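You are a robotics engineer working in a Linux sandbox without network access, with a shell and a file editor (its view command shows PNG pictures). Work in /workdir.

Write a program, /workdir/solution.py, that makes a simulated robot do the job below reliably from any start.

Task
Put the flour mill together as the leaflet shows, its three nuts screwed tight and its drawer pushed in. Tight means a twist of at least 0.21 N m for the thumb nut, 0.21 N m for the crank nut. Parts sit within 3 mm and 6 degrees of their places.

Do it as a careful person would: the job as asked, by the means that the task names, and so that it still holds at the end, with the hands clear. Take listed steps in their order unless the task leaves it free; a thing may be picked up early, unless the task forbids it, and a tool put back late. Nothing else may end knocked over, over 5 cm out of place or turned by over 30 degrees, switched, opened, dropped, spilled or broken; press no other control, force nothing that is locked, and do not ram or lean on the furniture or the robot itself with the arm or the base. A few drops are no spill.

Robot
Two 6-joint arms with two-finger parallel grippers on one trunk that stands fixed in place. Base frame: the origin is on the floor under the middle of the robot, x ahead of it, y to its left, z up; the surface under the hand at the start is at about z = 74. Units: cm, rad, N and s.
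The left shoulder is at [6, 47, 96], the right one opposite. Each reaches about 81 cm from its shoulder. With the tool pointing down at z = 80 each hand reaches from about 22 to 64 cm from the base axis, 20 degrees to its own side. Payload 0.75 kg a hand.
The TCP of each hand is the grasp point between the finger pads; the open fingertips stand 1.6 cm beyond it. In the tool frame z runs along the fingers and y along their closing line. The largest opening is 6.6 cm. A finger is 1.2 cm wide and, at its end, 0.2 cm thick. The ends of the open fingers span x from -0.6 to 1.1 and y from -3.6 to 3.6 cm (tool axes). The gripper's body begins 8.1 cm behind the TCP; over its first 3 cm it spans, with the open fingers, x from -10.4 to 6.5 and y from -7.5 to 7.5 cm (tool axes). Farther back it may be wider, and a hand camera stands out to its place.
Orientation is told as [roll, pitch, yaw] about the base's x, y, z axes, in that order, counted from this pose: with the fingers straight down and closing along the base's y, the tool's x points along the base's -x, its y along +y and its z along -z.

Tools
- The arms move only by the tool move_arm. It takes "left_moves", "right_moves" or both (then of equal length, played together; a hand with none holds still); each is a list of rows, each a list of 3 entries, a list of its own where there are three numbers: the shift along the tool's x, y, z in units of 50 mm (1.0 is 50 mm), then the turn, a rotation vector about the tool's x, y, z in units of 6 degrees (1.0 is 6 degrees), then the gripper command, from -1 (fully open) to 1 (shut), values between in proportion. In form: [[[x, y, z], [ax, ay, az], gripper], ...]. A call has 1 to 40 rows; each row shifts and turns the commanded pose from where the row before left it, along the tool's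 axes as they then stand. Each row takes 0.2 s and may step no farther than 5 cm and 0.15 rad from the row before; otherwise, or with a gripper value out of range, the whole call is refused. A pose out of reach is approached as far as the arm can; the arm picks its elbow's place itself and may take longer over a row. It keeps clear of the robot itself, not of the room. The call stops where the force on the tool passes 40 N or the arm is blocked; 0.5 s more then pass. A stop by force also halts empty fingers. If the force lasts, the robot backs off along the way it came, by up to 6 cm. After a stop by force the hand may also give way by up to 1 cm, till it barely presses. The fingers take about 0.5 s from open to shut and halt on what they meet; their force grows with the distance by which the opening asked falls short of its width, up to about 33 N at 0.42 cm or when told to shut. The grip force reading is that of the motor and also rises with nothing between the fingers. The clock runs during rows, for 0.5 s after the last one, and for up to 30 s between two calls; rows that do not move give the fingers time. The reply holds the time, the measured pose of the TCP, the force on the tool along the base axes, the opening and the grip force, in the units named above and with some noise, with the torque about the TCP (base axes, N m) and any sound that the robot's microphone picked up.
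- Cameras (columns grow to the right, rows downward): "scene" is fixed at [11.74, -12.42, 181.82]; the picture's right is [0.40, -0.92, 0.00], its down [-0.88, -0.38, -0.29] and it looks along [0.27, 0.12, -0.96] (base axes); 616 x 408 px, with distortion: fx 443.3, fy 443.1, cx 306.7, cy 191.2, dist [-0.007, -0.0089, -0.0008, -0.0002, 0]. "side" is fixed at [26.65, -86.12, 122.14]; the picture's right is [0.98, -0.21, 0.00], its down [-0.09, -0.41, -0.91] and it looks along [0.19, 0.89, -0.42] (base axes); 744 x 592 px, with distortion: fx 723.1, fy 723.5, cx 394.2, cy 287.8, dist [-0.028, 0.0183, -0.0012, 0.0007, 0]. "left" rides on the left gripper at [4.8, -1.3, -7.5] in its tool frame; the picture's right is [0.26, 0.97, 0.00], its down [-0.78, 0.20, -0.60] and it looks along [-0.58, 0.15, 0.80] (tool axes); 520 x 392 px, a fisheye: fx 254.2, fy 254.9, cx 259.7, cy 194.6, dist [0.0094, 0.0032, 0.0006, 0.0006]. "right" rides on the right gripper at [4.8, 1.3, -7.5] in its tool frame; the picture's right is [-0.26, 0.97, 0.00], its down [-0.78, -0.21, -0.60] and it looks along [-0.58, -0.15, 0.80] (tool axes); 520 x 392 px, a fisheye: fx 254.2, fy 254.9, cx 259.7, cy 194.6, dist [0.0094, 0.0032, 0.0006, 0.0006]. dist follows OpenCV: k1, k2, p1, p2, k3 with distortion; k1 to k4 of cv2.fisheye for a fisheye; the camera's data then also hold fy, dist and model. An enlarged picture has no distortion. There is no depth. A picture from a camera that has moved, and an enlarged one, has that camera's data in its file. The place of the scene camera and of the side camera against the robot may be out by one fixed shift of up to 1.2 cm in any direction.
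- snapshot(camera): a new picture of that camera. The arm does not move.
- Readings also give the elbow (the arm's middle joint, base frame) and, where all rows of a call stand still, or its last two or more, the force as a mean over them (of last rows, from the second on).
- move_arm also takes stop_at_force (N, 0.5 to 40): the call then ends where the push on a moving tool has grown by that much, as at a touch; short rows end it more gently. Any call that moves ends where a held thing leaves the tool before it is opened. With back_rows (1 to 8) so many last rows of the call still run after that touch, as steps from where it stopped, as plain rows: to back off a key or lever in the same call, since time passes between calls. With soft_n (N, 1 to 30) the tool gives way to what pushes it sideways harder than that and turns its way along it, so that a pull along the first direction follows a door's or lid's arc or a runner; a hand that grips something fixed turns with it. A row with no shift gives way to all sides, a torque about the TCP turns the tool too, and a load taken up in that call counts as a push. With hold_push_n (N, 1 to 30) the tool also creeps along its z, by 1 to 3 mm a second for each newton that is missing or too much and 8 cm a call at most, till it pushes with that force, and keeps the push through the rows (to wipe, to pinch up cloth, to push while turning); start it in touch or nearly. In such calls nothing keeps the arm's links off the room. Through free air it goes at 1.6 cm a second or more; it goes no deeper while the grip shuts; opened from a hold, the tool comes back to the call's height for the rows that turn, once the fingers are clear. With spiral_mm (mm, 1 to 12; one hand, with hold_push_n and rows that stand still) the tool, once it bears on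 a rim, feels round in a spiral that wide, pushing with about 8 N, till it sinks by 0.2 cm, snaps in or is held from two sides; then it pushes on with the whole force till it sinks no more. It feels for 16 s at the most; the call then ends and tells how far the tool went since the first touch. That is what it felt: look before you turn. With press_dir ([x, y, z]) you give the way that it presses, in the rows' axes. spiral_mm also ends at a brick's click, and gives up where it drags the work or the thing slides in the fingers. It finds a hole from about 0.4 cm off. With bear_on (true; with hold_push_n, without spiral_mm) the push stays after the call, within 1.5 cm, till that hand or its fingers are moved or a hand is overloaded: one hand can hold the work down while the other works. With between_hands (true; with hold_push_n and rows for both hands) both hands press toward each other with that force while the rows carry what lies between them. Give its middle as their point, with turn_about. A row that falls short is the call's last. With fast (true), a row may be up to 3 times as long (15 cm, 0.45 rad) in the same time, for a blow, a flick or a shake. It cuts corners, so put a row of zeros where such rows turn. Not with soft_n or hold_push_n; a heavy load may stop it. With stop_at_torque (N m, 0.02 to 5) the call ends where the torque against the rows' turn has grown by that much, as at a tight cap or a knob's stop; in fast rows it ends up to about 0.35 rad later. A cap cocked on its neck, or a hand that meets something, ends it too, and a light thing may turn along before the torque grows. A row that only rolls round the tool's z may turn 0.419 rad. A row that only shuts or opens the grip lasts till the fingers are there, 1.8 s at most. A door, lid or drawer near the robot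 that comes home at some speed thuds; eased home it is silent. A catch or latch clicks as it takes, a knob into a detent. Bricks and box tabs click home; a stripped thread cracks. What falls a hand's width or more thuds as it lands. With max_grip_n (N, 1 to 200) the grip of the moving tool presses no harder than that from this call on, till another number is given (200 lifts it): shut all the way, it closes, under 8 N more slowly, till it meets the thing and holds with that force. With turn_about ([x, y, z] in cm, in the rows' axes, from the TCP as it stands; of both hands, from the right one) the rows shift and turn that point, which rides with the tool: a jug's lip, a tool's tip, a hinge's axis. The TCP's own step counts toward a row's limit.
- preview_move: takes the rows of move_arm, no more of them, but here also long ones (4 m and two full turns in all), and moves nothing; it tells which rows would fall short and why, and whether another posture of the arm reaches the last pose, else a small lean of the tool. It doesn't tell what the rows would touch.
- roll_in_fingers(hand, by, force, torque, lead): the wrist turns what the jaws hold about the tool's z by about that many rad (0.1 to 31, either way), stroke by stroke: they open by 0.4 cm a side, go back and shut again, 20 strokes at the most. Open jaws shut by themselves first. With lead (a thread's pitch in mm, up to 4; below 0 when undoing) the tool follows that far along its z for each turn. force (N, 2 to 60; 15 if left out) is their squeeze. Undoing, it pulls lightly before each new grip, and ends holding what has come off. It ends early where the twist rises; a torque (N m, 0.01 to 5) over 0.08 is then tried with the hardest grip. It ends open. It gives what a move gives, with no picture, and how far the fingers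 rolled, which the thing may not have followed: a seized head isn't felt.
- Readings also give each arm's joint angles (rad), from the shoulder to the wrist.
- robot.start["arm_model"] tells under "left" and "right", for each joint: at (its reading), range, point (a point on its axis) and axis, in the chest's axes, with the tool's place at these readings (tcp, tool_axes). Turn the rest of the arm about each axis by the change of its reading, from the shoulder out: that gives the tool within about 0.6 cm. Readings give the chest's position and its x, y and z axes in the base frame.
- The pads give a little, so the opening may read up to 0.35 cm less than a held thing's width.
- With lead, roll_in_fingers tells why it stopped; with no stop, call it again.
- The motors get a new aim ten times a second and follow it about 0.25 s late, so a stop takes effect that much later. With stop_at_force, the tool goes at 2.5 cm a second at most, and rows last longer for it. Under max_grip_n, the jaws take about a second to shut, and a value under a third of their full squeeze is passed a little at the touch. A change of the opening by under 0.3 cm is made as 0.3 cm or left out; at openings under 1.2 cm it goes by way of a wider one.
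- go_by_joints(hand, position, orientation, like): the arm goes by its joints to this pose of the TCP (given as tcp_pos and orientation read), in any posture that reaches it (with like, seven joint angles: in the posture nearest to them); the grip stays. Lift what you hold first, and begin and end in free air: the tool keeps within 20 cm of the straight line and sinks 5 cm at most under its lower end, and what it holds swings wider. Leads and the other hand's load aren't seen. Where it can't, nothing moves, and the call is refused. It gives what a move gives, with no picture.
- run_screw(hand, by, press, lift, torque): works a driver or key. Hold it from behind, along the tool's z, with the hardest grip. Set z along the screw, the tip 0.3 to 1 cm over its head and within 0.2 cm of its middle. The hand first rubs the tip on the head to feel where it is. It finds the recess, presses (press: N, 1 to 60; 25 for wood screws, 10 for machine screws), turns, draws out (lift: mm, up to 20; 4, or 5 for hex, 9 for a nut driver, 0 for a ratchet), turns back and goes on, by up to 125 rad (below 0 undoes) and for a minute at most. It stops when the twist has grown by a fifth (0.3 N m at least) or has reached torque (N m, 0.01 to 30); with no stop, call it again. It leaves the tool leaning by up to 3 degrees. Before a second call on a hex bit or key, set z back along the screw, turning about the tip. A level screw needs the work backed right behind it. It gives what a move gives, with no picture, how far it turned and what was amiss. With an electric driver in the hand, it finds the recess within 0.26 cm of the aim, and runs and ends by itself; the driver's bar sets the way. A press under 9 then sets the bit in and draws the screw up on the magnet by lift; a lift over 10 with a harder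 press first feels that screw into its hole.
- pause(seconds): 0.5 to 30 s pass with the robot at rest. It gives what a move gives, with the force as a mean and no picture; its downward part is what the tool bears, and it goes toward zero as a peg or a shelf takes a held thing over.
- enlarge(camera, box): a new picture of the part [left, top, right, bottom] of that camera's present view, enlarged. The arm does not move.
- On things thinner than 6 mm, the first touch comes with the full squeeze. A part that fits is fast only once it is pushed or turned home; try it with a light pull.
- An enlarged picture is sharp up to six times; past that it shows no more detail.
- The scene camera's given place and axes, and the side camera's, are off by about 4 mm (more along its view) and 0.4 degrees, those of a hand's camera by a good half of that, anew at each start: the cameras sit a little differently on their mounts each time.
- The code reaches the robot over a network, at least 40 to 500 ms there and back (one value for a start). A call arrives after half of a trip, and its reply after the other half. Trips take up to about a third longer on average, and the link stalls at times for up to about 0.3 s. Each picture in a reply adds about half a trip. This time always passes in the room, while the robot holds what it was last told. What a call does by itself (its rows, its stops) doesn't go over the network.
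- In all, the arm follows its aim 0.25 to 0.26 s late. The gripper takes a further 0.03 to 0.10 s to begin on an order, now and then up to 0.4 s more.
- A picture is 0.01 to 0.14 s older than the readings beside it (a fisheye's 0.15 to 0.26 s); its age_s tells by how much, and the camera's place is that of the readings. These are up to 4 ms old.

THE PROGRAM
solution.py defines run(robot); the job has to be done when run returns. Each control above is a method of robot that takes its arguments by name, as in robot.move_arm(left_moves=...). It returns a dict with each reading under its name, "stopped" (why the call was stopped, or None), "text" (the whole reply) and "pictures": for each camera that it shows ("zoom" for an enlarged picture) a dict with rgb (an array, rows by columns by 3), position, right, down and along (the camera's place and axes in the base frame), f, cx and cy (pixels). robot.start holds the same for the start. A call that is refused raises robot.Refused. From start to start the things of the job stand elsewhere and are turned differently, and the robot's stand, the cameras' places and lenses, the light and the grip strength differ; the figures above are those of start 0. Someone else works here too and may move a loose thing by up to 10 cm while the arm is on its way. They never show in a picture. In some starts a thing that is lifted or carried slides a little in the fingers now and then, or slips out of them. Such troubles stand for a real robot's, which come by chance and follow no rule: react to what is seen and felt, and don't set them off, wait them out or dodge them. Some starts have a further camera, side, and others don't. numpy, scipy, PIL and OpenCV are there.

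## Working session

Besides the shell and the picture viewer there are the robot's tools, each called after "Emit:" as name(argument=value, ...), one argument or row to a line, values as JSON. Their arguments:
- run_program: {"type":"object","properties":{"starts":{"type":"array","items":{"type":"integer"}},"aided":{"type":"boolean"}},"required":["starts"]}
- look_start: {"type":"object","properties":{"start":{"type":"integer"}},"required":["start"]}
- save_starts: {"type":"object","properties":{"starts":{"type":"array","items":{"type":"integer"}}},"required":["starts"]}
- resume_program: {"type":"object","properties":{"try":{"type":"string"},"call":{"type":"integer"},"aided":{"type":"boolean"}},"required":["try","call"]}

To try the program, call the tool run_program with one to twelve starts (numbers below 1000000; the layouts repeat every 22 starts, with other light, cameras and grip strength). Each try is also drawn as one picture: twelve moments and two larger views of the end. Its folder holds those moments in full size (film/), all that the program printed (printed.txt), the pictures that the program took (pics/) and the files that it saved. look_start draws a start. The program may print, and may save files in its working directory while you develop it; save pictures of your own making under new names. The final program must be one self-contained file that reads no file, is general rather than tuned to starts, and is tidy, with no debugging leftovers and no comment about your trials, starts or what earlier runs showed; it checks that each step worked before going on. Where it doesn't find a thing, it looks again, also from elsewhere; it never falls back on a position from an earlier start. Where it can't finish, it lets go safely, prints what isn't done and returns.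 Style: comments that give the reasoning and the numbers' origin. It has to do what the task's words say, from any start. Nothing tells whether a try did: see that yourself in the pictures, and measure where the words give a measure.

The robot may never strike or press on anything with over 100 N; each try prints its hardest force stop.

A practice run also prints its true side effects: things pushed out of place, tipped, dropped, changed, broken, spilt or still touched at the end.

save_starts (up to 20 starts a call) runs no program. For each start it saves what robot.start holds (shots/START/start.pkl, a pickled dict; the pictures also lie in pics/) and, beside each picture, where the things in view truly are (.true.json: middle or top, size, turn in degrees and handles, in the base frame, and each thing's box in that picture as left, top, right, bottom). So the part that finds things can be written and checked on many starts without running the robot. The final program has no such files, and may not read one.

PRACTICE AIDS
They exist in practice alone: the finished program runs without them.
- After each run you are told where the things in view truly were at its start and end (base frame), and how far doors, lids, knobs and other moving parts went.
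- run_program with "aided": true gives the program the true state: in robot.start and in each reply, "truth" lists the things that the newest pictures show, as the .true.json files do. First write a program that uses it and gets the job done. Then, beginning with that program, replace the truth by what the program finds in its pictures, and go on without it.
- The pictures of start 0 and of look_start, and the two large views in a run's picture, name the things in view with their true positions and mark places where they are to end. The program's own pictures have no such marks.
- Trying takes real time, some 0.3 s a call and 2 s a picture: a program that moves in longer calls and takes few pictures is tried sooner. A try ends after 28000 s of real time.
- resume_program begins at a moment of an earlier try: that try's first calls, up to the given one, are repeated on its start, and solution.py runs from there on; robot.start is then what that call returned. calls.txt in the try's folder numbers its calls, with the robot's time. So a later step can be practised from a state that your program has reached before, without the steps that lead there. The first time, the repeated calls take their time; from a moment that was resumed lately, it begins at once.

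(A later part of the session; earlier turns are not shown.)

```bash
cd /workdir; cat src/10_math.py src/20_mesh.py src/30_vision.py
```

```text
import collections
import contextlib
import functools
import itertools
import math

import cv2
import numpy as np
from scipy.spatial import ConvexHull, cKDTree

# ---------------------------------------------------------------------------
# Poses: 4 x 4 matrices, in cm and rad
# ---------------------------------------------------------------------------

DEG = math.pi / 180
UP = np.array([0.0, 0.0, 1.0])
FINGERS_DOWN = np.diag([-1.0, 1.0, -1.0])  # the tool's axes at roll = pitch = yaw = 0
TABLE = 74.0                               # the table top's height, from the task


def norm(v):
    return float(np.linalg.norm(v))


def unit(v):
    v = np.asarray(v, float)
    return v / np.maximum(np.linalg.norm(v, axis=-1, keepdims=True), 1e-12)


def wrap(angle, period=2 * math.pi):
    return (angle + period / 2) % period - period / 2


def rot(vector):
    return cv2.Rodrigues(np.asarray(vector, float))[0]


def rot_vector(R):
    sine = np.array([R[2, 1] - R[1, 2], R[0, 2] - R[2, 0], R[1, 0] - R[0, 1]]) / 2
    cosine = (R[0, 0] + R[1, 1] + R[2, 2] - 1) / 2
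    if cosine < -0.9:
        return cv2.Rodrigues(np.ascontiguousarray(R[:3, :3]))[0].ravel()
    size = norm(sine)
    return sine if size < 1e-9 else sine * (math.atan2(size, cosine) / size)


def pose(place=(0, 0, 0), R=None):
    T = np.eye(4)
    T[:3, 3] = place
    if R is not None:
        T[:3, :3] = R
    return T


def flat(x, y, z, yaw=0.0):
    """The pose of something that stands upright."""
    return pose((x, y, z), rot((0, 0, yaw)))


def inverse(T):
    return pose(-T[:3, :3].T @ T[:3, 3], T[:3, :3].T)


def twist(six):
    """Shift and rotation vector as a pose."""
    return pose(six[:3], rot(six[3:]))


def untwist(T):
    return np.concatenate([T[:3, 3], rot_vector(T)])


def apply(T, points):
    return np.asarray(points, float) @ T[:3, :3].T + T[:3, 3]


def shifted(T, by):
    return pose(T[:3, 3] + by, T[:3, :3])


def between(A, B, share):
    """The pose that lies this share of the straight way from A to B."""
    turn = rot_vector(A[:3, :3].T @ B[:3, :3])
    return pose(A[:3, 3] + share * (B[:3, 3] - A[:3, 3]), A[:3, :3] @ rot(share * turn))


def yaw_of(T):
    return math.atan2(T[1, 0] - T[0, 1], T[0, 0] + T[1, 1])


def lean_of(T):
    return math.acos(min(1.0, max(-1.0, T[2, 2])))


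def tool_axes(heading, tilt, roll=0.0):
    """Fingers down, then swung out by `tilt` toward `heading`; they close level."""
    return rot((0, 0, heading)) @ rot((0, -tilt, 0)) @ FINGERS_DOWN @ rot((0, 0, roll))


def from_rpy(rpy):
    return rot((0, 0, rpy[2])) @ rot((0, rpy[1], 0)) @ rot((rpy[0], 0, 0)) @ FINGERS_DOWN


def to_rpy(R):
    R = R[:3, :3] @ FINGERS_DOWN
    return [math.atan2(R[2, 1], R[2, 2]), -math.asin(min(1.0, max(-1.0, R[2, 0]))),
            math.atan2(R[1, 0], R[0, 0])]



def adjoint(T):
    """Takes a twist in a child's axes to its parent's, T being the child's pose there."""
    (x, y, z), R = T[:3, 3], T[:3, :3]
    A = np.zeros((6, 6))
    A[:3, :3] = A[3:, 3:] = R
    A[:3, 3:] = np.array([[0, -z, y], [z, 0, -x], [-y, x, 0]]) @ R
    return A


def spun(T, angle):
    """The pose turned about its own z."""
    return T @ flat(0, 0, 0, angle)


def raised(T, by):
    return shifted(T, by * UP)


def sigmas(shift, turn):
    """Six standard deviations; each half is given as one number or three, the turns in degrees."""
    return np.concatenate([np.broadcast_to(shift, 3), np.broadcast_to(turn, 3) * DEG])


class Trouble(Exception):
    """A step cannot go on as it was planned."""

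# ---------------------------------------------------------------------------
# Meshes: what a thing hides, and which of its edges a camera can see
# ---------------------------------------------------------------------------

def circle(radius, x=0.0, y=0.0, n=32):
    """A polygon with the circle's mean radius, so that its outline has no bias."""
    a = np.arange(n) * 2 * math.pi / n
    radius = radius * (1 + math.pi ** 2 / (3 * n * n))
    return np.c_[x + radius * np.cos(a), y + radius * np.sin(a)]


def rectangle(width, depth, corner=0.0, x=0.0, y=0.0):
    points = []
    for k, (sx, sy) in enumerate(((1, 1), (-1, 1), (-1, -1), (1, -1))):
        for a in (k + np.linspace(0, 1, 5 if corner else 1)) * math.pi / 2:
            points.append((x + sx * (width / 2 - corner) + corner * math.cos(a),
                           y + sy * (depth / 2 - corner) + corner * math.sin(a)))
    return np.array(points)


def at_height(outline, z):
    return np.c_[outline, np.full(len(outline), float(z))]


class Mesh:
    """Triangles, and edges with the normals of the two faces that meet there."""

    def __init__(self):
        self.triangles = np.zeros((0, 3, 3))
        self.edges = np.zeros((0, 4, 3))   # start, end, normal, normal
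        self.crease = np.zeros(0, bool)    # shows also where it is not part of the outline

    def _add_edges(self, a, b, n0, n1, crease):
        keep = np.linalg.norm(a - b, axis=-1) > 1e-6
        self.edges = np.concatenate([self.edges, np.stack([a, b, n0, n1], -2)[keep]])
        self.crease = np.concatenate([self.crease, np.broadcast_to(crease, keep.shape)[keep]])

    def loft(self, rings, place=None, creases=True, edges=True):
        """A skin over counter-clockwise rings, listed from the underside up and over the top."""
        P = np.array(rings, float)
        if place is not None:
            P = apply(place, P)
        Q = np.roll(P, -1, 1)
        normal = unit(np.cross(Q[1:] - P[:-1], P[1:] - Q[:-1]))
        new = np.concatenate([np.stack([P[:-1], Q[:-1], Q[1:]], 2).reshape(-1, 3, 3),
                              np.stack([P[:-1], Q[1:], P[1:]], 2).reshape(-1, 3, 3)])
        area = np.linalg.norm(np.cross(new[:, 1] - new[:, 0], new[:, 2] - new[:, 0]), axis=1)
        self.triangles = np.concatenate([self.triangles, new[area > 1e-8]])
        if edges:
            for a, b, n0, n1 in ((P[1:-1], Q[1:-1], normal[:-1], normal[1:]),
                                 (P[:-1], P[1:], np.roll(normal, 1, 1), normal)):
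                sharp = (n0 * n1).sum(-1) < math.cos(32 * DEG)
                self._add_edges(a, b, n0, n1, sharp & creases)
        return self

    def lathe(self, profile, x=0.0, y=0.0, n=32, **how):
        """A turned part from its (radius, height) profile."""
        return self.loft([at_height(circle(r, x, y, n), z) for r, z in profile], **how)

    def prism(self, outline, low, high, bevel=0.0, **how):
        middle = outline.mean(0) + 0 * outline
        levels = [(outline, low), (outline, high)]
        if bevel:
            along = unit(np.roll(outline, -1, 0) - np.roll(outline, 1, 0))
            inner = outline - bevel * np.c_[along[:, 1], -along[:, 0]]
            levels = [(inner, low), (outline, low + bevel), (outline, high - bevel), (inner, high)]
        return self.loft([at_height(*level) for level in [(middle, low)] + levels + [(middle, high)]], **how)

    def lines(self, starts, ends, normal):
        """Edges that lie in a face with this normal."""
        normal = np.tile(np.asarray(normal, float), (len(starts), 1))
        self._add_edges(np.asarray(starts, float), np.asarray(ends, float), normal, normal, True)
        return self

    def mark(self, outline, z):
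        """The rim of a hole in a face that looks up."""
        rim = at_height(outline, z)
        return self.lines(rim, np.roll(rim, -1, 0), UP)

    def hull(self, points):
        """A convex lump that only hides things."""
        points = np.asarray(points, float)
        shell = ConvexHull(points)
        new = points[shell.simplices]
        inward = (np.cross(new[:, 1] - new[:, 0], new[:, 2] - new[:, 0]) * shell.equations[:, :3]).sum(1) < 0
        new[inward] = new[inward][:, ::-1]
        self.triangles = np.concatenate([self.triangles, new])
        return self

    def joined(self, other, T):
        """A new mesh of this one and of another that has the pose T in its axes."""
        mesh = Mesh()
        mesh.triangles = np.concatenate([self.triangles, apply(T, other.triangles)])
        edges = np.concatenate([apply(T, other.edges[:, :2]), other.edges[:, 2:] @ T[:3, :3].T], 1)
        mesh.edges, mesh.crease = np.concatenate([self.edges, edges]), np.concatenate([self.crease, other.crease])
        return mesh

    def middle(self):
        return (self.triangles.min((0, 1)) + self.triangles.max((0, 1))) / 2

    def radius(self):
        return float(np.linalg.norm(self.triangles - self.middle, axis=-1).max())

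    def cloud(self, spacing=0.6):
        """Points all over the surface, about this far apart."""
        points = []
        for a, b, c in self.triangles:
            n, m = (int(norm(side) / spacing * 1.5) + 2 for side in (b - a, c - a))
            u, v = (g.ravel() for g in np.meshgrid(np.linspace(0, 1, n), np.linspace(0, 1, m)))
            inside = u + v <= 1.001
            points.append(a + np.outer(u[inside], b - a) + np.outer(v[inside], c - a))
        points = np.concatenate(points)
        return points[np.unique(np.round(points / spacing), axis=0, return_index=True)[1]]


# ---------------------------------------------------------------------------
# Pictures: finding a mesh's edges in them
# ---------------------------------------------------------------------------

class Picture:
    """One picture with its lens. Points are given in the camera's own axes."""

    def __init__(self, data):
        self.rgb = np.asarray(data["rgb"])[..., :3]
        self.height, self.width = self.rgb.shape[:2]
        self.f, self.fy = data["f"], data.get("fy", data["f"])
        self.centre = np.array([data["cx"], data["cy"]])
        self.model, self.dist = data.get("model"), data.get("dist")
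        u, _, v = np.linalg.svd(np.array([data["right"], data["down"], data["along"]], float).T)
        self.told = pose(data["position"], u @ v)
        # The root evens out the contrast of black and of bright parts.
        self.tone = np.sqrt(self.rgb.astype(np.float32) + 12)
        self._blurred, self._fields = {}, {}

    def project(self, points):
        x, y, z = np.moveaxis(np.asarray(points, float), -1, 0)
        k = self.dist
        if self.model == "fisheye":
            r = np.maximum(np.hypot(x, y), 1e-9)
            t = np.arctan2(r, z)
            scale = t * (1 + k[0] * t ** 2 + k[1] * t ** 4 + k[2] * t ** 6 + k[3] * t ** 8) / r
            x, y = x * scale, y * scale
        else:
            z = np.maximum(z, 1e-3)
            x, y = x / z, y / z
            if k is not None:
                r2 = np.minimum(x * x + y * y, 1.5)
                g = 1 + k[0] * r2 + k[1] * r2 ** 2 + k[4] * r2 ** 3
                x, y = (x * g + 2 * k[2] * x * y + k[3] * (r2 + 2 * x * x),
                        y * g + k[2] * (r2 + 2 * y * y) + 2 * k[3] * x * y)
        return np.stack([self.f * x, self.fy * y], -1) + self.centre

    def ray(self, pixels):
        pixels = np.asarray(pixels, float)
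        aim = pixels
        for _ in range(6):
            x, y = np.moveaxis((aim - self.centre) / (self.f, self.fy), -1, 0)
            if self.model == "fisheye":
                t = np.maximum(np.hypot(x, y), 1e-9)
                ray = np.stack([x * np.sin(t) / t, y * np.sin(t) / t, np.cos(t)], -1)
            else:
                ray = unit(np.stack([x, y, np.ones_like(x)], -1))
            aim = aim + pixels - self.project(ray)
        return ray

    def holds(self, pixels, margin=3):
        inside = ((pixels >= margin) & (pixels <= (self.width - 1 - margin, self.height - 1 - margin))).all(-1)
        if self.model == "fisheye":  # beyond 64 degrees lies the lens's dark rim
            inside &= np.linalg.norm(pixels - self.centre, axis=-1) < 1.12 * self.f
        return inside

    def blurred(self, sigma):
        if sigma not in self._blurred:
            self._blurred[sigma] = cv2.GaussianBlur(self.tone, (0, 0), sigma)
        return self._blurred[sigma]

    def fields(self, shrink):
        """For eight directions, how clearly an edge runs across each at each pixel (0 to 1)."""
        if shrink not in self._fields:
            size = (self.width // shrink, self.height // shrink)
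            small = cv2.resize(self.tone[:size[1] * shrink, :size[0] * shrink], size, interpolation=cv2.INTER_AREA)
            small = cv2.GaussianBlur(small, (0, 0), 0.8)
            gx, gy = cv2.Sobel(small, cv2.CV_32F, 1, 0, scale=1 / 8), cv2.Sobel(small, cv2.CV_32F, 0, 1, scale=1 / 8)
            xx, xy, yy = (gx * gx).mean(2), (gx * gy).mean(2), (gy * gy).mean(2)
            power = xx + yy + 1e-9
            strength = power / (power + 0.01 + 2 * np.median(power))
            layers = []
            for a in np.arange(8) * math.pi / 8:
                share = (xx * math.cos(a) ** 2 + xy * math.sin(2 * a) + yy * math.sin(a) ** 2) / power
                layer = strength * share ** 6
                # What is as strong all around is texture, not an edge.
                layers.append(cv2.GaussianBlur(layer, (0, 0), 0.7) - 0.7 * cv2.blur(layer, (11, 11)))
            self._fields[shrink] = layers
        return self._fields[shrink]

    def edges_across(self, pixels, normals, reach):
        """Along each normal: the offsets of the picture's edges, and their clearness (0 if none)."""
        stride = max(1.0, reach / 14)
        steps = np.arange(-int(reach / stride) - 2, int(reach / stride) + 3) * stride
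        tangents = np.c_[-normals[:, 1], normals[:, 0]]
        grid = (pixels[:, None, None] + steps[None, :, None, None] * normals[:, None, None]
                + (np.arange(-2, 3) * 1.5 * stride ** 0.5)[None, None, :, None] * tangents[:, None, None])
        grid = grid.astype(np.float32).reshape(len(pixels), -1, 2)
        strip = cv2.remap(self.blurred(round(0.7 * stride, 1)), grid, None, cv2.INTER_LINEAR,
                          borderMode=cv2.BORDER_REPLICATE).reshape(len(pixels), len(steps), 5, 3)
        profile = strip.mean(2)
        across = np.linalg.norm(profile[:, 2:] - profile[:, :-2], axis=-1) / 2
        along = np.linalg.norm(strip[:, 1:-1, 3:].sum(2) - strip[:, 1:-1, :2].sum(2), axis=-1) / 9
        before, here, after = across[:, :-2], across[:, 1:-1], across[:, 2:]
        floor = max(0.05, 2.5 * np.quantile(across, 0.3))
        peak = (here >= before) & (here > after) & (here > floor) & (here > 1.8 * along[:, 1:-1] * stride ** 0.5)
        offsets = steps[2:-2] + stride * 0.5 * (before - after) / np.minimum(before - 2 * here + after, -1e-6)
        return np.where(peak, offsets, 0.0), np.where(peak, here ** 2 / (here ** 2 + 6 * floor ** 2), 0.0)


def hidden(points, triangles, slack=0.12):
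    """Which points lie behind one of the triangles; all in the camera's axes."""
    normal = np.cross(triangles[:, 1] - triangles[:, 0], triangles[:, 2] - triangles[:, 0])
    level = (normal * triangles[:, 0]).sum(1)
    facing = (level < 0) & (triangles[:, :, 2].max(1) > 0.5)
    triangles, normal, level = triangles[facing], normal[facing], level[facing]
    result = np.zeros(len(points), bool)
    if not len(points) or not len(triangles):
        return result
    spots = (points[:, :2] / points[:, 2:]).astype(np.float32)
    corners = (triangles[:, :, :2] / np.maximum(triangles[:, :, 2:], 1e-3)).astype(np.float32)
    low, high = corners.min(1), corners.max(1)
    near = np.flatnonzero((high >= spots.min(0)).all(1) & (low <= spots.max(0)).all(1))
    x, y = spots[:, :1], spots[:, 1:]
    i, j = np.nonzero((x >= low[near, 0]) & (x <= high[near, 0]) & (y >= low[near, 1]) & (y <= high[near, 1]))
    j = near[j]
    sides = np.cross(triangles, np.roll(triangles, -1, 1))
    inside = (np.einsum("nk,nsk->ns", points[i], sides[j]) < 0).all(1)
    i, j = i[inside], j[inside]
    share = level[j] / np.minimum((normal[j] * points[i]).sum(1), -1e-12)
    result[i[(1 - share) * np.linalg.norm(points[i], axis=1) > slack]] = True
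    return result


def outline(picture, mesh, T, screens=None, spacing=6.0, most=700, margin=3):
    """Points on the mesh's visible edges, with the edges' directions, in the mesh's own axes.

    T is the mesh's pose in the camera's axes, `screens` are other things' triangles there.
    """
    a, b, n0, n1 = np.moveaxis(mesh.edges, 1, 0)
    sight = unit(inverse(T)[:3, 3] - (a + b) / 2)
    f0, f1 = (n0 * sight).sum(1), (n1 * sight).sum(1)
    shown = (f0 * f1 < 0) | (mesh.crease & (np.minimum(f0, f1) > 0.03))
    a, b = a[shown], b[shown]
    ends = apply(T, np.stack([a, b]))
    length = np.linalg.norm(unit(ends[0]) - unit(ends[1]), axis=1) * picture.f
    total = np.cumsum(length)
    if not len(total) or total[-1] < spacing:
        return np.zeros((0, 3)), np.zeros((0, 3))
    marks = np.arange(spacing / 2, total[-1], spacing)
    k = np.searchsorted(total, marks)
    points = b[k] + ((total[k] - marks) / length[k])[:, None] * (a[k] - b[k])
    seen = apply(T, points)
    keep = np.flatnonzero((seen[:, 2] > 1.0) & picture.holds(picture.project(seen), margin))
    if len(keep) > 2 * most:
        keep = keep[np.linspace(0, len(keep) - 1, 2 * most).astype(int)]
    own = apply(T, mesh.triangles)
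    keep = keep[~hidden(seen[keep], own if screens is None else np.concatenate([own, screens]))]
    return points[keep], unit(b[k] - a[k])[keep]


def in_picture(picture, T, points, directions):
    """The points' pixels, and their edges' normals there."""
    pixels = picture.project(apply(T, points))
    along = unit(picture.project(apply(T, points + 0.01 * directions)) - pixels)
    return pixels, np.c_[-along[:, 1], along[:, 0]]


def slide_scores(picture, pixels, normals, reach, shrink):
    """How well the edges match for each shift of up to `reach` pixels, in steps of `shrink`."""
    layers = picture.fields(shrink)
    height, width = layers[0].shape
    n = int(reach / shrink) + 1
    scores = np.zeros((2 * n + 1, 2 * n + 1), np.float32)
    kinds = np.round(np.arctan2(normals[:, 1], normals[:, 0]) * 8 / math.pi).astype(int) % 8
    for (x, y), kind in zip(np.round((pixels + 0.5) / shrink - 0.5).astype(int).tolist(), kinds.tolist()):
        x0, x1, y0, y1 = max(x - n, 0), min(x + n + 1, width), max(y - n, 0), min(y + n + 1, height)
        if x0 < x1 and y0 < y1:
            scores[y0 - y + n:y1 - y + n, x0 - x + n:x1 - x + n] += layers[kind][y0:y1, x0:x1]
    return scores / max(len(pixels), 1), np.arange(-n, n + 1) * float(shrink)


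def pixel_slopes(picture, T, points, normals):
    """How far each point moves along its normal in the picture for a twist of the mesh."""
    seen = apply(T, points)
    pixels = picture.project(seen)
    slope = np.stack([((picture.project(seen + 1e-3 * T[:3, k]) - pixels) * normals).sum(1)
                      for k in range(3)], 1) / 1e-3
    return np.c_[slope, np.cross(points, slope)]


def snap(offsets, clearness, moved, sigma):
    """For each point the likely offset of its edge in the picture, and how sure that match is."""
    weights = clearness * np.exp(-0.5 * ((offsets - moved[:, None]) / sigma) ** 2)
    total = weights.sum(1)
    return (weights * offsets).sum(1) / np.maximum(total, 1e-9), total / (total + 0.15)
```

```bash
cd /workdir; cat src/40_shapes.py src/45_belief.py src/60_world.py
```

```text
# ---------------------------------------------------------------------------
# Shapes. The sizes (cm) were measured in enlarged pictures of the kit and of
# the hand. A part's origin is on its axis, at its foot.
# ---------------------------------------------------------------------------

STUD_X, STUD_TOP, PLATE_TOP = 5.6, 19.0, 6.8
CRANK_ARM, CRANK_FOOT = 9.55, 18.45


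def base_mesh():
    """The studs stand on the x axis; the drawer's opening faces -y."""
    mesh = Mesh().prism(rectangle(17, 12.4, 0.4), 0, 1.2, bevel=0.12, creases=False)
    mesh.prism(rectangle(15, 11.2, 0.4), 5.8, PLATE_TOP)
    mesh.prism(rectangle(6.1, 0.8, y=4.8), 1.2, 5.8, edges=False)
    for side in (-1, 1):
        mesh.prism(rectangle(3.96, 10.4, x=side * 5.02), 1.2, 5.8)
        mesh.lathe([(0.3, PLATE_TOP), (0.3, STUD_TOP - 0.2), (0.17, STUD_TOP), (0, STUD_TOP)],
                   side * STUD_X, n=20, creases=False)
        mesh.mark(rectangle(1.75, 0.6, y=side * 1.78), PLATE_TOP)
    return mesh.mark(circle(0.83), PLATE_TOP)


def bushing_mesh():
    return Mesh().lathe([(0.53, 0), (0.745, 0), (0.8, 0.055), (0.8, 1.05), (1.3, 1.05), (1.3, 1.82),
                         (1.22, 1.9), (0.61, 1.9), (0.53, 1.82), (0.53, 0)])


def spindle_mesh():
    mesh = Mesh().lathe([(0, 0), (0.4, 0), (0.5, 0.1), (0.5, 1.8), (1.0, 1.8), (1.0, 2.37), (0, 2.37)], n=24)
    mesh.prism(rectangle(1.1, 1.1), 2.37, 4.8)
    mesh.lathe([(0.495, 4.8), (0.495, 12.6), (0, 12.6)], n=24)
    mesh.prism(rectangle(0.62, 0.62), 12.6, 14.37)
    return mesh.lathe([(0.29, 14.37), (0.29, 15.3), (0.17, 15.5), (0, 15.5)], n=20, creases=False)


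def burr_mesh():
    """The cone's flutes are smoothed over."""
    mesh = Mesh().lathe([(0.7, 0), (1.97, 0), (2.08, 0.4), (1.48, 1.93), (1.2, 2.15)], creases=False)
    return mesh.lathe([(1.21, 2.15), (1.2, 2.15), (1.2, 3.2), (0.7, 3.2)]).mark(rectangle(1.165, 1.165), 3.2)


def housing_mesh():
    middle, end = 2.72, 1.15
    a = math.acos((middle - end) / STUD_X)
    arcs = [(STUD_X, end, np.linspace(-a, a, 9)), (0, middle, np.linspace(a, math.pi - a, 5))]
    half = np.concatenate([np.c_[x + r * np.cos(t), r * np.sin(t)] for x, r, t in arcs])
    flange = np.concatenate([half, -half])
    bore = 2.25 * unit(flange)
    mesh = Mesh().loft([at_height(*level) for level in ((bore, 0), (flange, 0), (flange, 0.76), (bore, 0.76))])
    mesh.lathe([(2.9, 0.76), (2.9, 4.6), (2.28, 4.6), (2.28, 0)], n=40)
    for side in (-1, 1):
        mesh.mark(circle(0.37, side * STUD_X, n=20), 0.76)
    return mesh


def hopper_mesh():
    return Mesh().lathe([(1.85, 0), (2.2, 0), (2.2, 0.68), (2.68, 0.68), (2.68, 2.3), (4.4, 4.7), (4.4, 5.3),
                         (4.15, 5.3), (4.15, 4.8), (1.85, 1.7), (1.85, 0)], n=48)


def spacer_mesh():
    return Mesh().lathe([(0.35, 0), (0.8, 0), (0.8, 8.8), (0.35, 8.8), (0.35, 0)], n=24)


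def bridge_mesh():
    mesh = Mesh().prism(rectangle(13.8, 3, 0.5), 0, 1)
    for x, r in ((-STUD_X, 0.355), (0, 0.83), (STUD_X, 0.355)):
        mesh.mark(circle(r, x, n=24), 1)
    return mesh


def crank_mesh():
    """The hub is at the origin, the knob on the x axis."""
    mesh = Mesh().lathe([(0, 0), (1.08, 0), (1.08, 1.8), (0, 1.8)]).mark(rectangle(0.72, 0.72), 1.8)
    mesh.prism(rectangle(CRANK_ARM - 1.2, 1.3, x=CRANK_ARM / 2 + 0.1), 1.15, 1.69)
    mesh.lathe([(0, 0), (0.875, 0), (0.875, 1.8), (0, 1.8)], CRANK_ARM, n=24)
    return mesh.lathe([(0.65, 1.8), (0.93, 3.04), (1.3, 4.03), (1.3, 5.14), (1.09, 5.41), (0.65, 5.8), (0, 5.8)],
                      CRANK_ARM, n=24, creases=False)


def thumb_nut_mesh():
    return Mesh().lathe([(0.33, 0), (0.77, 0), (0.77, 0.5), (1.4, 0.5), (1.4, 1.42), (1.32, 1.5),
                         (0.41, 1.5), (0.33, 1.42), (0.33, 0)])


def crank_nut_mesh():
    a = np.arange(48) * 2 * math.pi / 48
    star = (1.5 - 0.058 * (1 - np.cos(8 * a)))[:, None] * np.c_[np.cos(a), np.sin(a)]
    mesh = Mesh().lathe([(0, 0), (0.885, 0), (0.885, 1.38)])
    return mesh.loft([at_height(star * k, z) for k, z in
                      ((0, 1.38), (1, 1.38), (1, 2.4), (0.92, 2.52), (0.35, 2.7), (0, 2.7))], creases=False)


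def drawer_mesh():
    """The knob points along -y; the origin is under the middle of the whole length."""
    outer, inner = rectangle(5.8, 9.09, y=1.505), rectangle(4.86, 8.62, y=1.27)
    mesh = Mesh().loft([at_height(*level) for level in
                        ((0 * outer, 0), (outer, 0), (outer, 4.19), (inner, 4.19), (inner, 0.49), (0 * inner, 0.49))])
    mesh.prism(rectangle(6.8, 0.77, y=-3.425), 0, 4.4)
    return mesh.lathe([(0.48, 0), (0.48, 0.9), (1.0, 1.17), (1.0, 2.22), (0, 2.22)], n=24,
                      place=pose((0, -3.81, 2.4), rot((math.pi / 2, 0, 0))))


def board_mesh():
    return Mesh().prism(rectangle(25, 22, 0.4), 0, 2.0, bevel=0.1, creases=False)


def leaflet_mesh():
    """A stiff sheet that faces -y and leans back on its stand."""
    sheet = pose((0, 0.1, 13.05), rot((55 * DEG, 0, 0)))
    return Mesh().prism(rectangle(42, 31.9), 0, 0.5, place=sheet).hull(block((-15, 15), (-8, 9.6), (0, 0.3)))


def pusher_mesh():
    """Another kit's pushers stand next to the parts, higher than any of them."""
    return Mesh().lathe([(0, 0), (0.4, 0), (0.4, 8.3), (2.2, 8.3), (2.2, 9.0), (0, 9.0)])


# A finger's cross sections: z, least x, greatest x, and its back's distance from half the gap.
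FINGER = [(-8.1, -1.86, 1.98, 2.58), (-6.0, -1.82, 1.95, 2.56), (-5.75, -2.35, 2.42, 2.56),
          (-5.3, -2.58, 2.69, 2.65), (-4.8, -2.42, 2.76, 2.56), (-4.0, -2.13, 2.01, 2.42),
          (-3.0, -1.77, 1.75, 2.19), (-2.0, -1.415, 1.554, 1.748), (1.554, -0.133, 0.847, 0.185)]
TIP, PAD_X, WIDEST = 1.554, 0.33, 6.6
CORNER = (0.847, 0, TIP)           # the corner of the fingertips that is lowest when the hand is tilted


@functools.lru_cache(40)
def finger_mesh(gap, edges_from=-9.0):
    """Both fingers. Their inner faces fall back by 1 in 10 from the tips and have a three-cornered window."""
    mesh = Mesh()
    for side in (1, -1):
        def face(z):
            return side * (gap / 2 - 0.01 + 0.1 * (TIP - max(z, -6.0)))
        rings = []
        for z, a, b, back in FINGER:
            low, high = sorted((face(z), side * (gap / 2 + back)))
            rings.append(at_height(np.array([(b, high), (a, high), (a, low), (b, low)]), z))
        mesh.loft([0 * rings[0] + rings[0].mean(0)] + rings + [0 * rings[-1] + rings[-1].mean(0)], creases=False)
        mesh.lines([(0.236, face(-0.19), -0.19)] * 2, [(-0.408, face(-2), -2), (0.579, face(-2), -2)], (0, -side, 0))
    keep = mesh.edges[:, :2, 2].min(1) > edges_from
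    mesh.edges, mesh.crease = mesh.edges[keep], mesh.crease[keep]
    return mesh


@functools.lru_cache(40)
def finger_cloud(gap):
    return finger_mesh(gap).cloud(0.45)


def block(xs, ys, zs):
    return [(x, y, z) for x in xs for y in ys for z in zs]


def palm_mesh(camera_y):
    """The rail, the motor, the camera on its stick and the bracket opposite it."""
    return (Mesh().hull(block((-2.6, 2.9), (-7.5, 7.5), (-11, -8.1)))
            .hull(block((-3, 2.5), (-2.6, 2.6), (-20, -11)))
            .hull(block((4.4, 6.6), (camera_y - 1.2, camera_y + 1.2), (-9.3, -6.7)))
            .hull(block((2.9, 4.4), (camera_y - 0.5, camera_y + 0.5), (-9.3, -8.1)))
            .hull(block((-10.6, -6), (-2.4, 2.4), (-14, -8.9)) + block((-3,), (-1.5, 1.5), (-13, -11))))
# ---------------------------------------------------------------------------
# Belief: one Kalman filter over the poses of parts and cameras and over the
# arms' hidden errors. Whatever a picture shows thus also improves the rest.
# ---------------------------------------------------------------------------

class Belief:
    def __init__(self):
        self.cov = np.zeros((0, 0))
        self.owners = []

    def add(self, owner, spread):
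        index = np.arange(len(self.cov), len(self.cov) + len(spread))
        self.cov = np.pad(self.cov, (0, len(spread)))
        self.cov[index, index] = np.square(spread)
        self.owners.append((owner, index))
        return index

    def forget(self, index, spread):
        self.cov[index] = self.cov[:, index] = 0
        self.cov[index, index] = np.square(spread)

    def update(self, slopes, surprise, noise):
        shared = self.cov @ slopes.T
        gain = np.linalg.solve(slopes @ shared + noise, shared.T).T
        self.cov = self.cov - gain @ shared.T
        self.cov = (self.cov + self.cov.T) / 2
        change = gain @ surprise
        for owner, index in self.owners:
            owner.nudge(change[index])


class Frame:
    """An uncertain pose that rides on its parent, or stands in the room."""

    def __init__(self, belief, parent, local, spread):
        self.belief, self.parent, self.local = belief, parent, local
        self.index = belief.add(self, spread)

    @property
    def pose(self):
        return self.parent.pose @ self.local if self.parent else self.local

    def slopes(self):
        """The twist of this frame for each of the belief's errors."""
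        if self.parent:
            J = adjoint(inverse(self.local)) @ self.parent.slopes()
        else:
            J = np.zeros((6, len(self.belief.cov)))
        J[:, self.index] += np.eye(6)
        return J

    def seen_from(self, other):
        """This frame's pose in the other's axes, and its slopes."""
        T = inverse(other.pose) @ self.pose
        return T, self.slopes() - adjoint(inverse(T)) @ other.slopes()

    def nudge(self, change):
        self.local = self.local @ twist(change)

    def wander(self, spread):
        """The covariance of a move whose spread is given in the room's axes; or already as a covariance."""
        if np.ndim(spread) == 2:
            return spread
        A = np.kron(np.eye(2), self.pose[:3, :3].T)
        return A @ np.diag(np.square(spread)) @ A.T

    def loosen(self, spread):
        """Allow for an unseen move."""
        self.belief.cov[np.ix_(self.index, self.index)] += self.wander(spread)

    def relabel(self, turn):
        """Take axes that are turned about z: a symmetric part looks the same in them."""
        self.local = spun(self.local, turn)
        self._carry(adjoint(flat(0, 0, 0, -turn)) @ np.eye(len(self.belief.cov))[self.index])

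    def reset(self, parent, local, spread):
        self.parent, self.local = parent, local
        self.belief.forget(self.index, spread)

    def hang_on(self, parent):
        """From now on ride on this parent, or stand in the room."""
        self.local, J = self.seen_from(parent) if parent else (self.pose, self.slopes())
        self.parent = parent
        self._carry(J)

    def _carry(self, slopes):
        A = np.eye(len(self.belief.cov))
        A[self.index] = slopes
        self.belief.cov = A @ self.belief.cov @ A.T
# ---------------------------------------------------------------------------
# Seeing: fitting the shapes to pictures, and keeping track of everything
# ---------------------------------------------------------------------------

def search(picture, points, directions, T, root):
    """The twist, within the prior whose root is given, at which the edges match the picture best.

    All shifts in the picture are tried at once, for a few steps along the two ways in which the
    prior changes the outline most.
    """
    pixels, normals = in_picture(picture, T, points, directions)
    flow = np.stack([pixel_slopes(picture, T, points, np.tile(axis, (len(points), 1))) @ root
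                     for axis in np.eye(2)], 1)
    shift = flow.mean(0)
    spread = shift @ shift.T + np.eye(2)
    _, size, modes = np.linalg.svd(np.einsum("nk,nkj->nj", normals, flow - shift), full_matrices=False)
    size /= math.sqrt(len(points))
    reach = min(3.5 * math.sqrt(np.linalg.eigvalsh(spread)[1]), 0.6 * picture.width)
    if reach < 5 and size[0] < 1.5:
        return np.zeros(6), 1
    shrink = int(np.clip(max(reach / 30, size[0] / 4, size[1] / 2) + 1, 1, max(1, pixels.std(0).min() / 6)))
    counts = [min(int(2.5 * s / (2.0 * shrink) + 0.5), most) for s, most in zip(size, (7, 2))]
    few = slice(None, None, len(points) // 200 + 1)
    best = -np.inf, None
    for a, b in itertools.product(*[np.linspace(-2.5, 2.5, 2 * n + 1) if n else (0,) for n in counts]):
        trial, turned = in_picture(picture, T @ twist(root @ (a * modes[0] + b * modes[1])), points, directions)
        trial += pixels.mean(0) - trial.mean(0)
        scores, steps = slide_scores(picture, trial[few], turned[few], reach, shrink)
        grid = np.stack(np.meshgrid(steps, steps), -1)
        scores = scores - 0.003 * (a * a + b * b + (grid @ np.linalg.inv(spread) * grid).sum(-1))
        if scores.max() > best[0]:
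            best = scores.max(), trial + grid.reshape(-1, 2)[scores.argmax()]
    x = np.zeros(6)
    A = flow.reshape(-1, 6) / (shrink * math.sqrt(len(points) / 20))
    for _ in range(3):
        rest = best[1] - picture.project(apply(T @ twist(root @ x), points))
        x += np.linalg.solve(A.T @ A + np.eye(6), A.T @ rest.ravel() / (shrink * math.sqrt(len(points) / 20)) - x)
    return root @ x, shrink


Match = collections.namedtuple("Match", "twist slopes surprise support oddness count")


def fit(picture, mesh, T, prior, screens):
    """Fit a mesh, expected at T in the camera's axes. None if too little of it is in view."""
    root = np.linalg.cholesky(prior + np.diag(sigmas(0.003, 0.01) ** 2))
    scale = picture.f / norm(apply(T, mesh.middle))          # pixels to the cm
    spacing = float(np.clip(0.1 * scale, 2.0, 5.0))
    points, directions = outline(picture, mesh, T, screens, spacing)
    if len(points) < 20:
        return None
    x, shrink = search(picture, points, directions, T, root)
    fine = max(0.8, 0.012 * scale)                           # the shapes are good to about 0.12 mm
    stiffness = np.linalg.inv(root @ root.T)
    for sigma in np.geomspace(max(2.0 * shrink, 2.2 * fine), fine, 4):
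        start = T @ twist(x)
        points, directions = outline(picture, mesh, start, screens, spacing)
        if len(points) < 20:
            return None
        pixels, normals = in_picture(picture, start, points, directions)
        offsets, clearness = picture.edges_across(pixels, normals, max(4.0, 3 * sigma))
        J, change = pixel_slopes(picture, start, points, normals), np.zeros(6)
        for _ in range(4):
            found, sure = snap(offsets, clearness, J @ change, sigma)
            # Neighbours err alike: all points together count as 30 independent ones at most.
            weights = sure * min(0.3, 30 / (sure.sum() + 1e-9)) / min(sigma, 2 * fine) ** 2
            H, g = J.T @ (J * weights[:, None]), J.T @ (weights * found)
            change = np.linalg.solve(H + stiffness, g - stiffness @ x)
        before, x = x, untwist(twist(x) @ twist(change))
    values, vectors = np.linalg.eigh(root.T @ H @ root)
    values = np.sqrt(np.maximum(values, 1e-9))
    A = (vectors * values).T @ np.linalg.inv(root)
    surprise = A @ (x - change) + (vectors / values).T @ root.T @ g
    return Match(x, A, surprise, float(sure.mean()), math.sqrt(x @ stiffness @ x), len(points))


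def merit(match):
    """The share of the edges that were found, less a toll for a pose that is far from the expected one."""
    return match.support - 0.03 * max(0.0, match.oddness - 3.5)


class Thing(Frame):
    def __init__(self, belief, kind, mesh):
        super().__init__(belief, None, np.eye(4), np.ones(6))
        self.kind, self.mesh, self.cloud = kind, mesh, mesh.cloud(0.45)
        self.known = False


class Camera(Frame):
    def __init__(self, belief, name, data, arm=None):
        self.name, self.lens, self.arm = name, Picture(data), arm
        if arm:
            self.told = inverse(shifted(chain(arm.q)[0], arm.shoulder)) @ self.lens.told
            super().__init__(belief, arm, self.told, sigmas((0.16, 0.16, 0.3), 0.25))
        else:
            super().__init__(belief, None, self.lens.told, sigmas((0.6, 0.6, 0.9), 0.45))


ON_TABLE = sigmas((0.02, 0.02, 0.01), (0.05, 0.05, 0.1))


class World:
    def __init__(self, robot):
        self.robot, self.belief = robot, Belief()
        self.arms = [Arm(robot, self.belief, side) for side in ("left", "right")]
        self.cameras = {name: Camera(self.belief, name, data, next((a for a in self.arms if a.side == name), None))
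                        for name, data in robot.start["pictures"].items()}
        self.things, self.base = [], None
        self.table = None     # the hull of all that has been seen to stand on it

    def add(self, kind, mesh):
        self.things.append(Thing(self.belief, kind, mesh))
        return self.things[-1]

    def absorb(self, part):
        """A part that sits for good becomes a piece of the mill."""
        self.base.mesh = self.base.mesh.joined(part.mesh, part.local)
        self.base.cloud = np.concatenate([self.base.cloud, apply(part.local, part.cloud)])
        self.things.remove(part)

    def all(self, kind):
        return [thing for thing in self.things if thing.kind == kind]

    def on_table(self, points):
        return (points @ self.table.equations[:, :2].T + self.table.equations[:, 2]).max() < 2.0

    def other(self, arm):
        return self.arms[arm is self.arms[0]]

    def shoot(self, name, points=None, border=0.0):
        """A new picture; given points in the room, an enlargement of where they are (None if out of view)."""
        camera = self.cameras[name]
        lens = camera.lens
        for arm in self.arms:
            arm.settle()
        if points is None:
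            data = self.robot.snapshot(camera=name)["pictures"][name]
        else:
            seen = apply(inverse(camera.pose), points)
            pixels = lens.project(seen)
            inside = (seen[:, 2] > 0) & lens.holds(pixels, 0)
            if inside.sum() < 5:
                return None
            pad = border * lens.f / np.linalg.norm(seen[inside], axis=1).min() + 2
            low, high = pixels[inside].min(0) - pad, pixels[inside].max(0) + pad
            half = np.maximum((high - low) / 2, lens.height / 12)   # sharp up to six times
            box = np.clip([(low + high) / 2 - half, (low + high) / 2 + half], 0, (lens.width, lens.height))
            if lens.model == "fisheye" and half.max() > 150:  # hardly larger than the whole picture
                return self.shoot(name)
            data = self.robot.enlarge(camera=name, box=[int(round(v)) for v in box.ravel()])["pictures"]["zoom"]
        picture = Picture(data)
        picture.camera = camera
        if camera.arm:
            camera.arm.read(picture.told @ inverse(camera.told))
        return picture

    def screens(self, camera, thing):
        """The triangles of all that may hide the thing, in the camera's axes."""
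        view = inverse(camera.pose)
        middle = apply(view @ thing.pose, thing.mesh.middle)
        pieces = [(t.mesh, t.pose) for t in self.things if t.known and t is not thing]
        for arm in self.arms:
            pieces.append((finger_mesh(round(arm.gap, 2)), arm.pose))
            if arm is not camera.arm:
                pieces += [(arm.palm, arm.pose), (link_mesh(arm.q), pose(arm.shoulder))]
        triangles = [np.zeros((0, 3, 3))]
        for mesh, T in pieces:
            centre = apply(view @ T, mesh.middle)
            share = np.clip(centre @ middle / (middle @ middle), 0, 1)
            if norm(centre - share * middle) < mesh.radius + thing.mesh.radius + 2:
                triangles.append(apply(view @ T, mesh.triangles))
        return np.concatenate(triangles)

    def match(self, picture, thing, wider=None):
        T, J = thing.seen_from(picture.camera)
        prior = J @ self.belief.cov @ J.T
        if wider is not None:
            prior = prior + thing.wander(wider)
        return fit(picture, thing.mesh, T, prior, self.screens(picture.camera, thing))

    def see(self, picture, thing, moves=()):
        """Take in what the picture shows of the thing. False if it is not there, None if out of view.

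        `moves` are spreads, ever wider, by which it may have moved unseen. One of them is taken
        where it explains the picture clearly better.
        """
        best, moved = self.match(picture, thing) if picture else None, None
        if best is None:
            return None
        for spread in moves:
            if merit(best) > 0.68:    # as good as it gets
                break
            other = self.match(picture, thing, spread)
            if other and merit(other) > merit(best) + 0.05:
                best, moved = other, spread
        if merit(best) < 0.36:
            return False
        if moved is not None:
            thing.loosen(moved)
        self.belief.update(best.slopes @ thing.seen_from(picture.camera)[1], best.surprise, np.eye(6))
        thing.support = best.support
        return True

    def close_up(self, name, *things, border=0.8):
        return self.shoot(name, np.concatenate([apply(t.pose, t.cloud[::5]) for t in things]), border)

    def look(self, name, thing, moves=(), border=0.8):
        return self.see(self.close_up(name, thing, border=border), thing, moves)

    def set_camera(self, arm):
        """Learn how the hand's camera sits on its mount from where it sees the fingers."""
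        camera = self.cameras[arm.side]
        for opening in (WIDEST, 3.0):
            arm.grip(opening)
            picture = self.shoot(arm.side, apply(arm.pose, block((-1, 1.3), (-opening / 2 - 0.7, opening / 2 + 0.7), (-1.5, 1.6))))
            T = inverse(camera.local)
            J = np.zeros((6, len(self.belief.cov)))
            J[:, camera.index] = -adjoint(camera.local)
            match = fit(picture, finger_mesh(round(arm.gap, 2), -2.5), T, J @ self.belief.cov @ J.T, None)
            if match and match.support > 0.3:
                self.belief.update(match.slopes @ J, match.surprise, np.eye(6))
```

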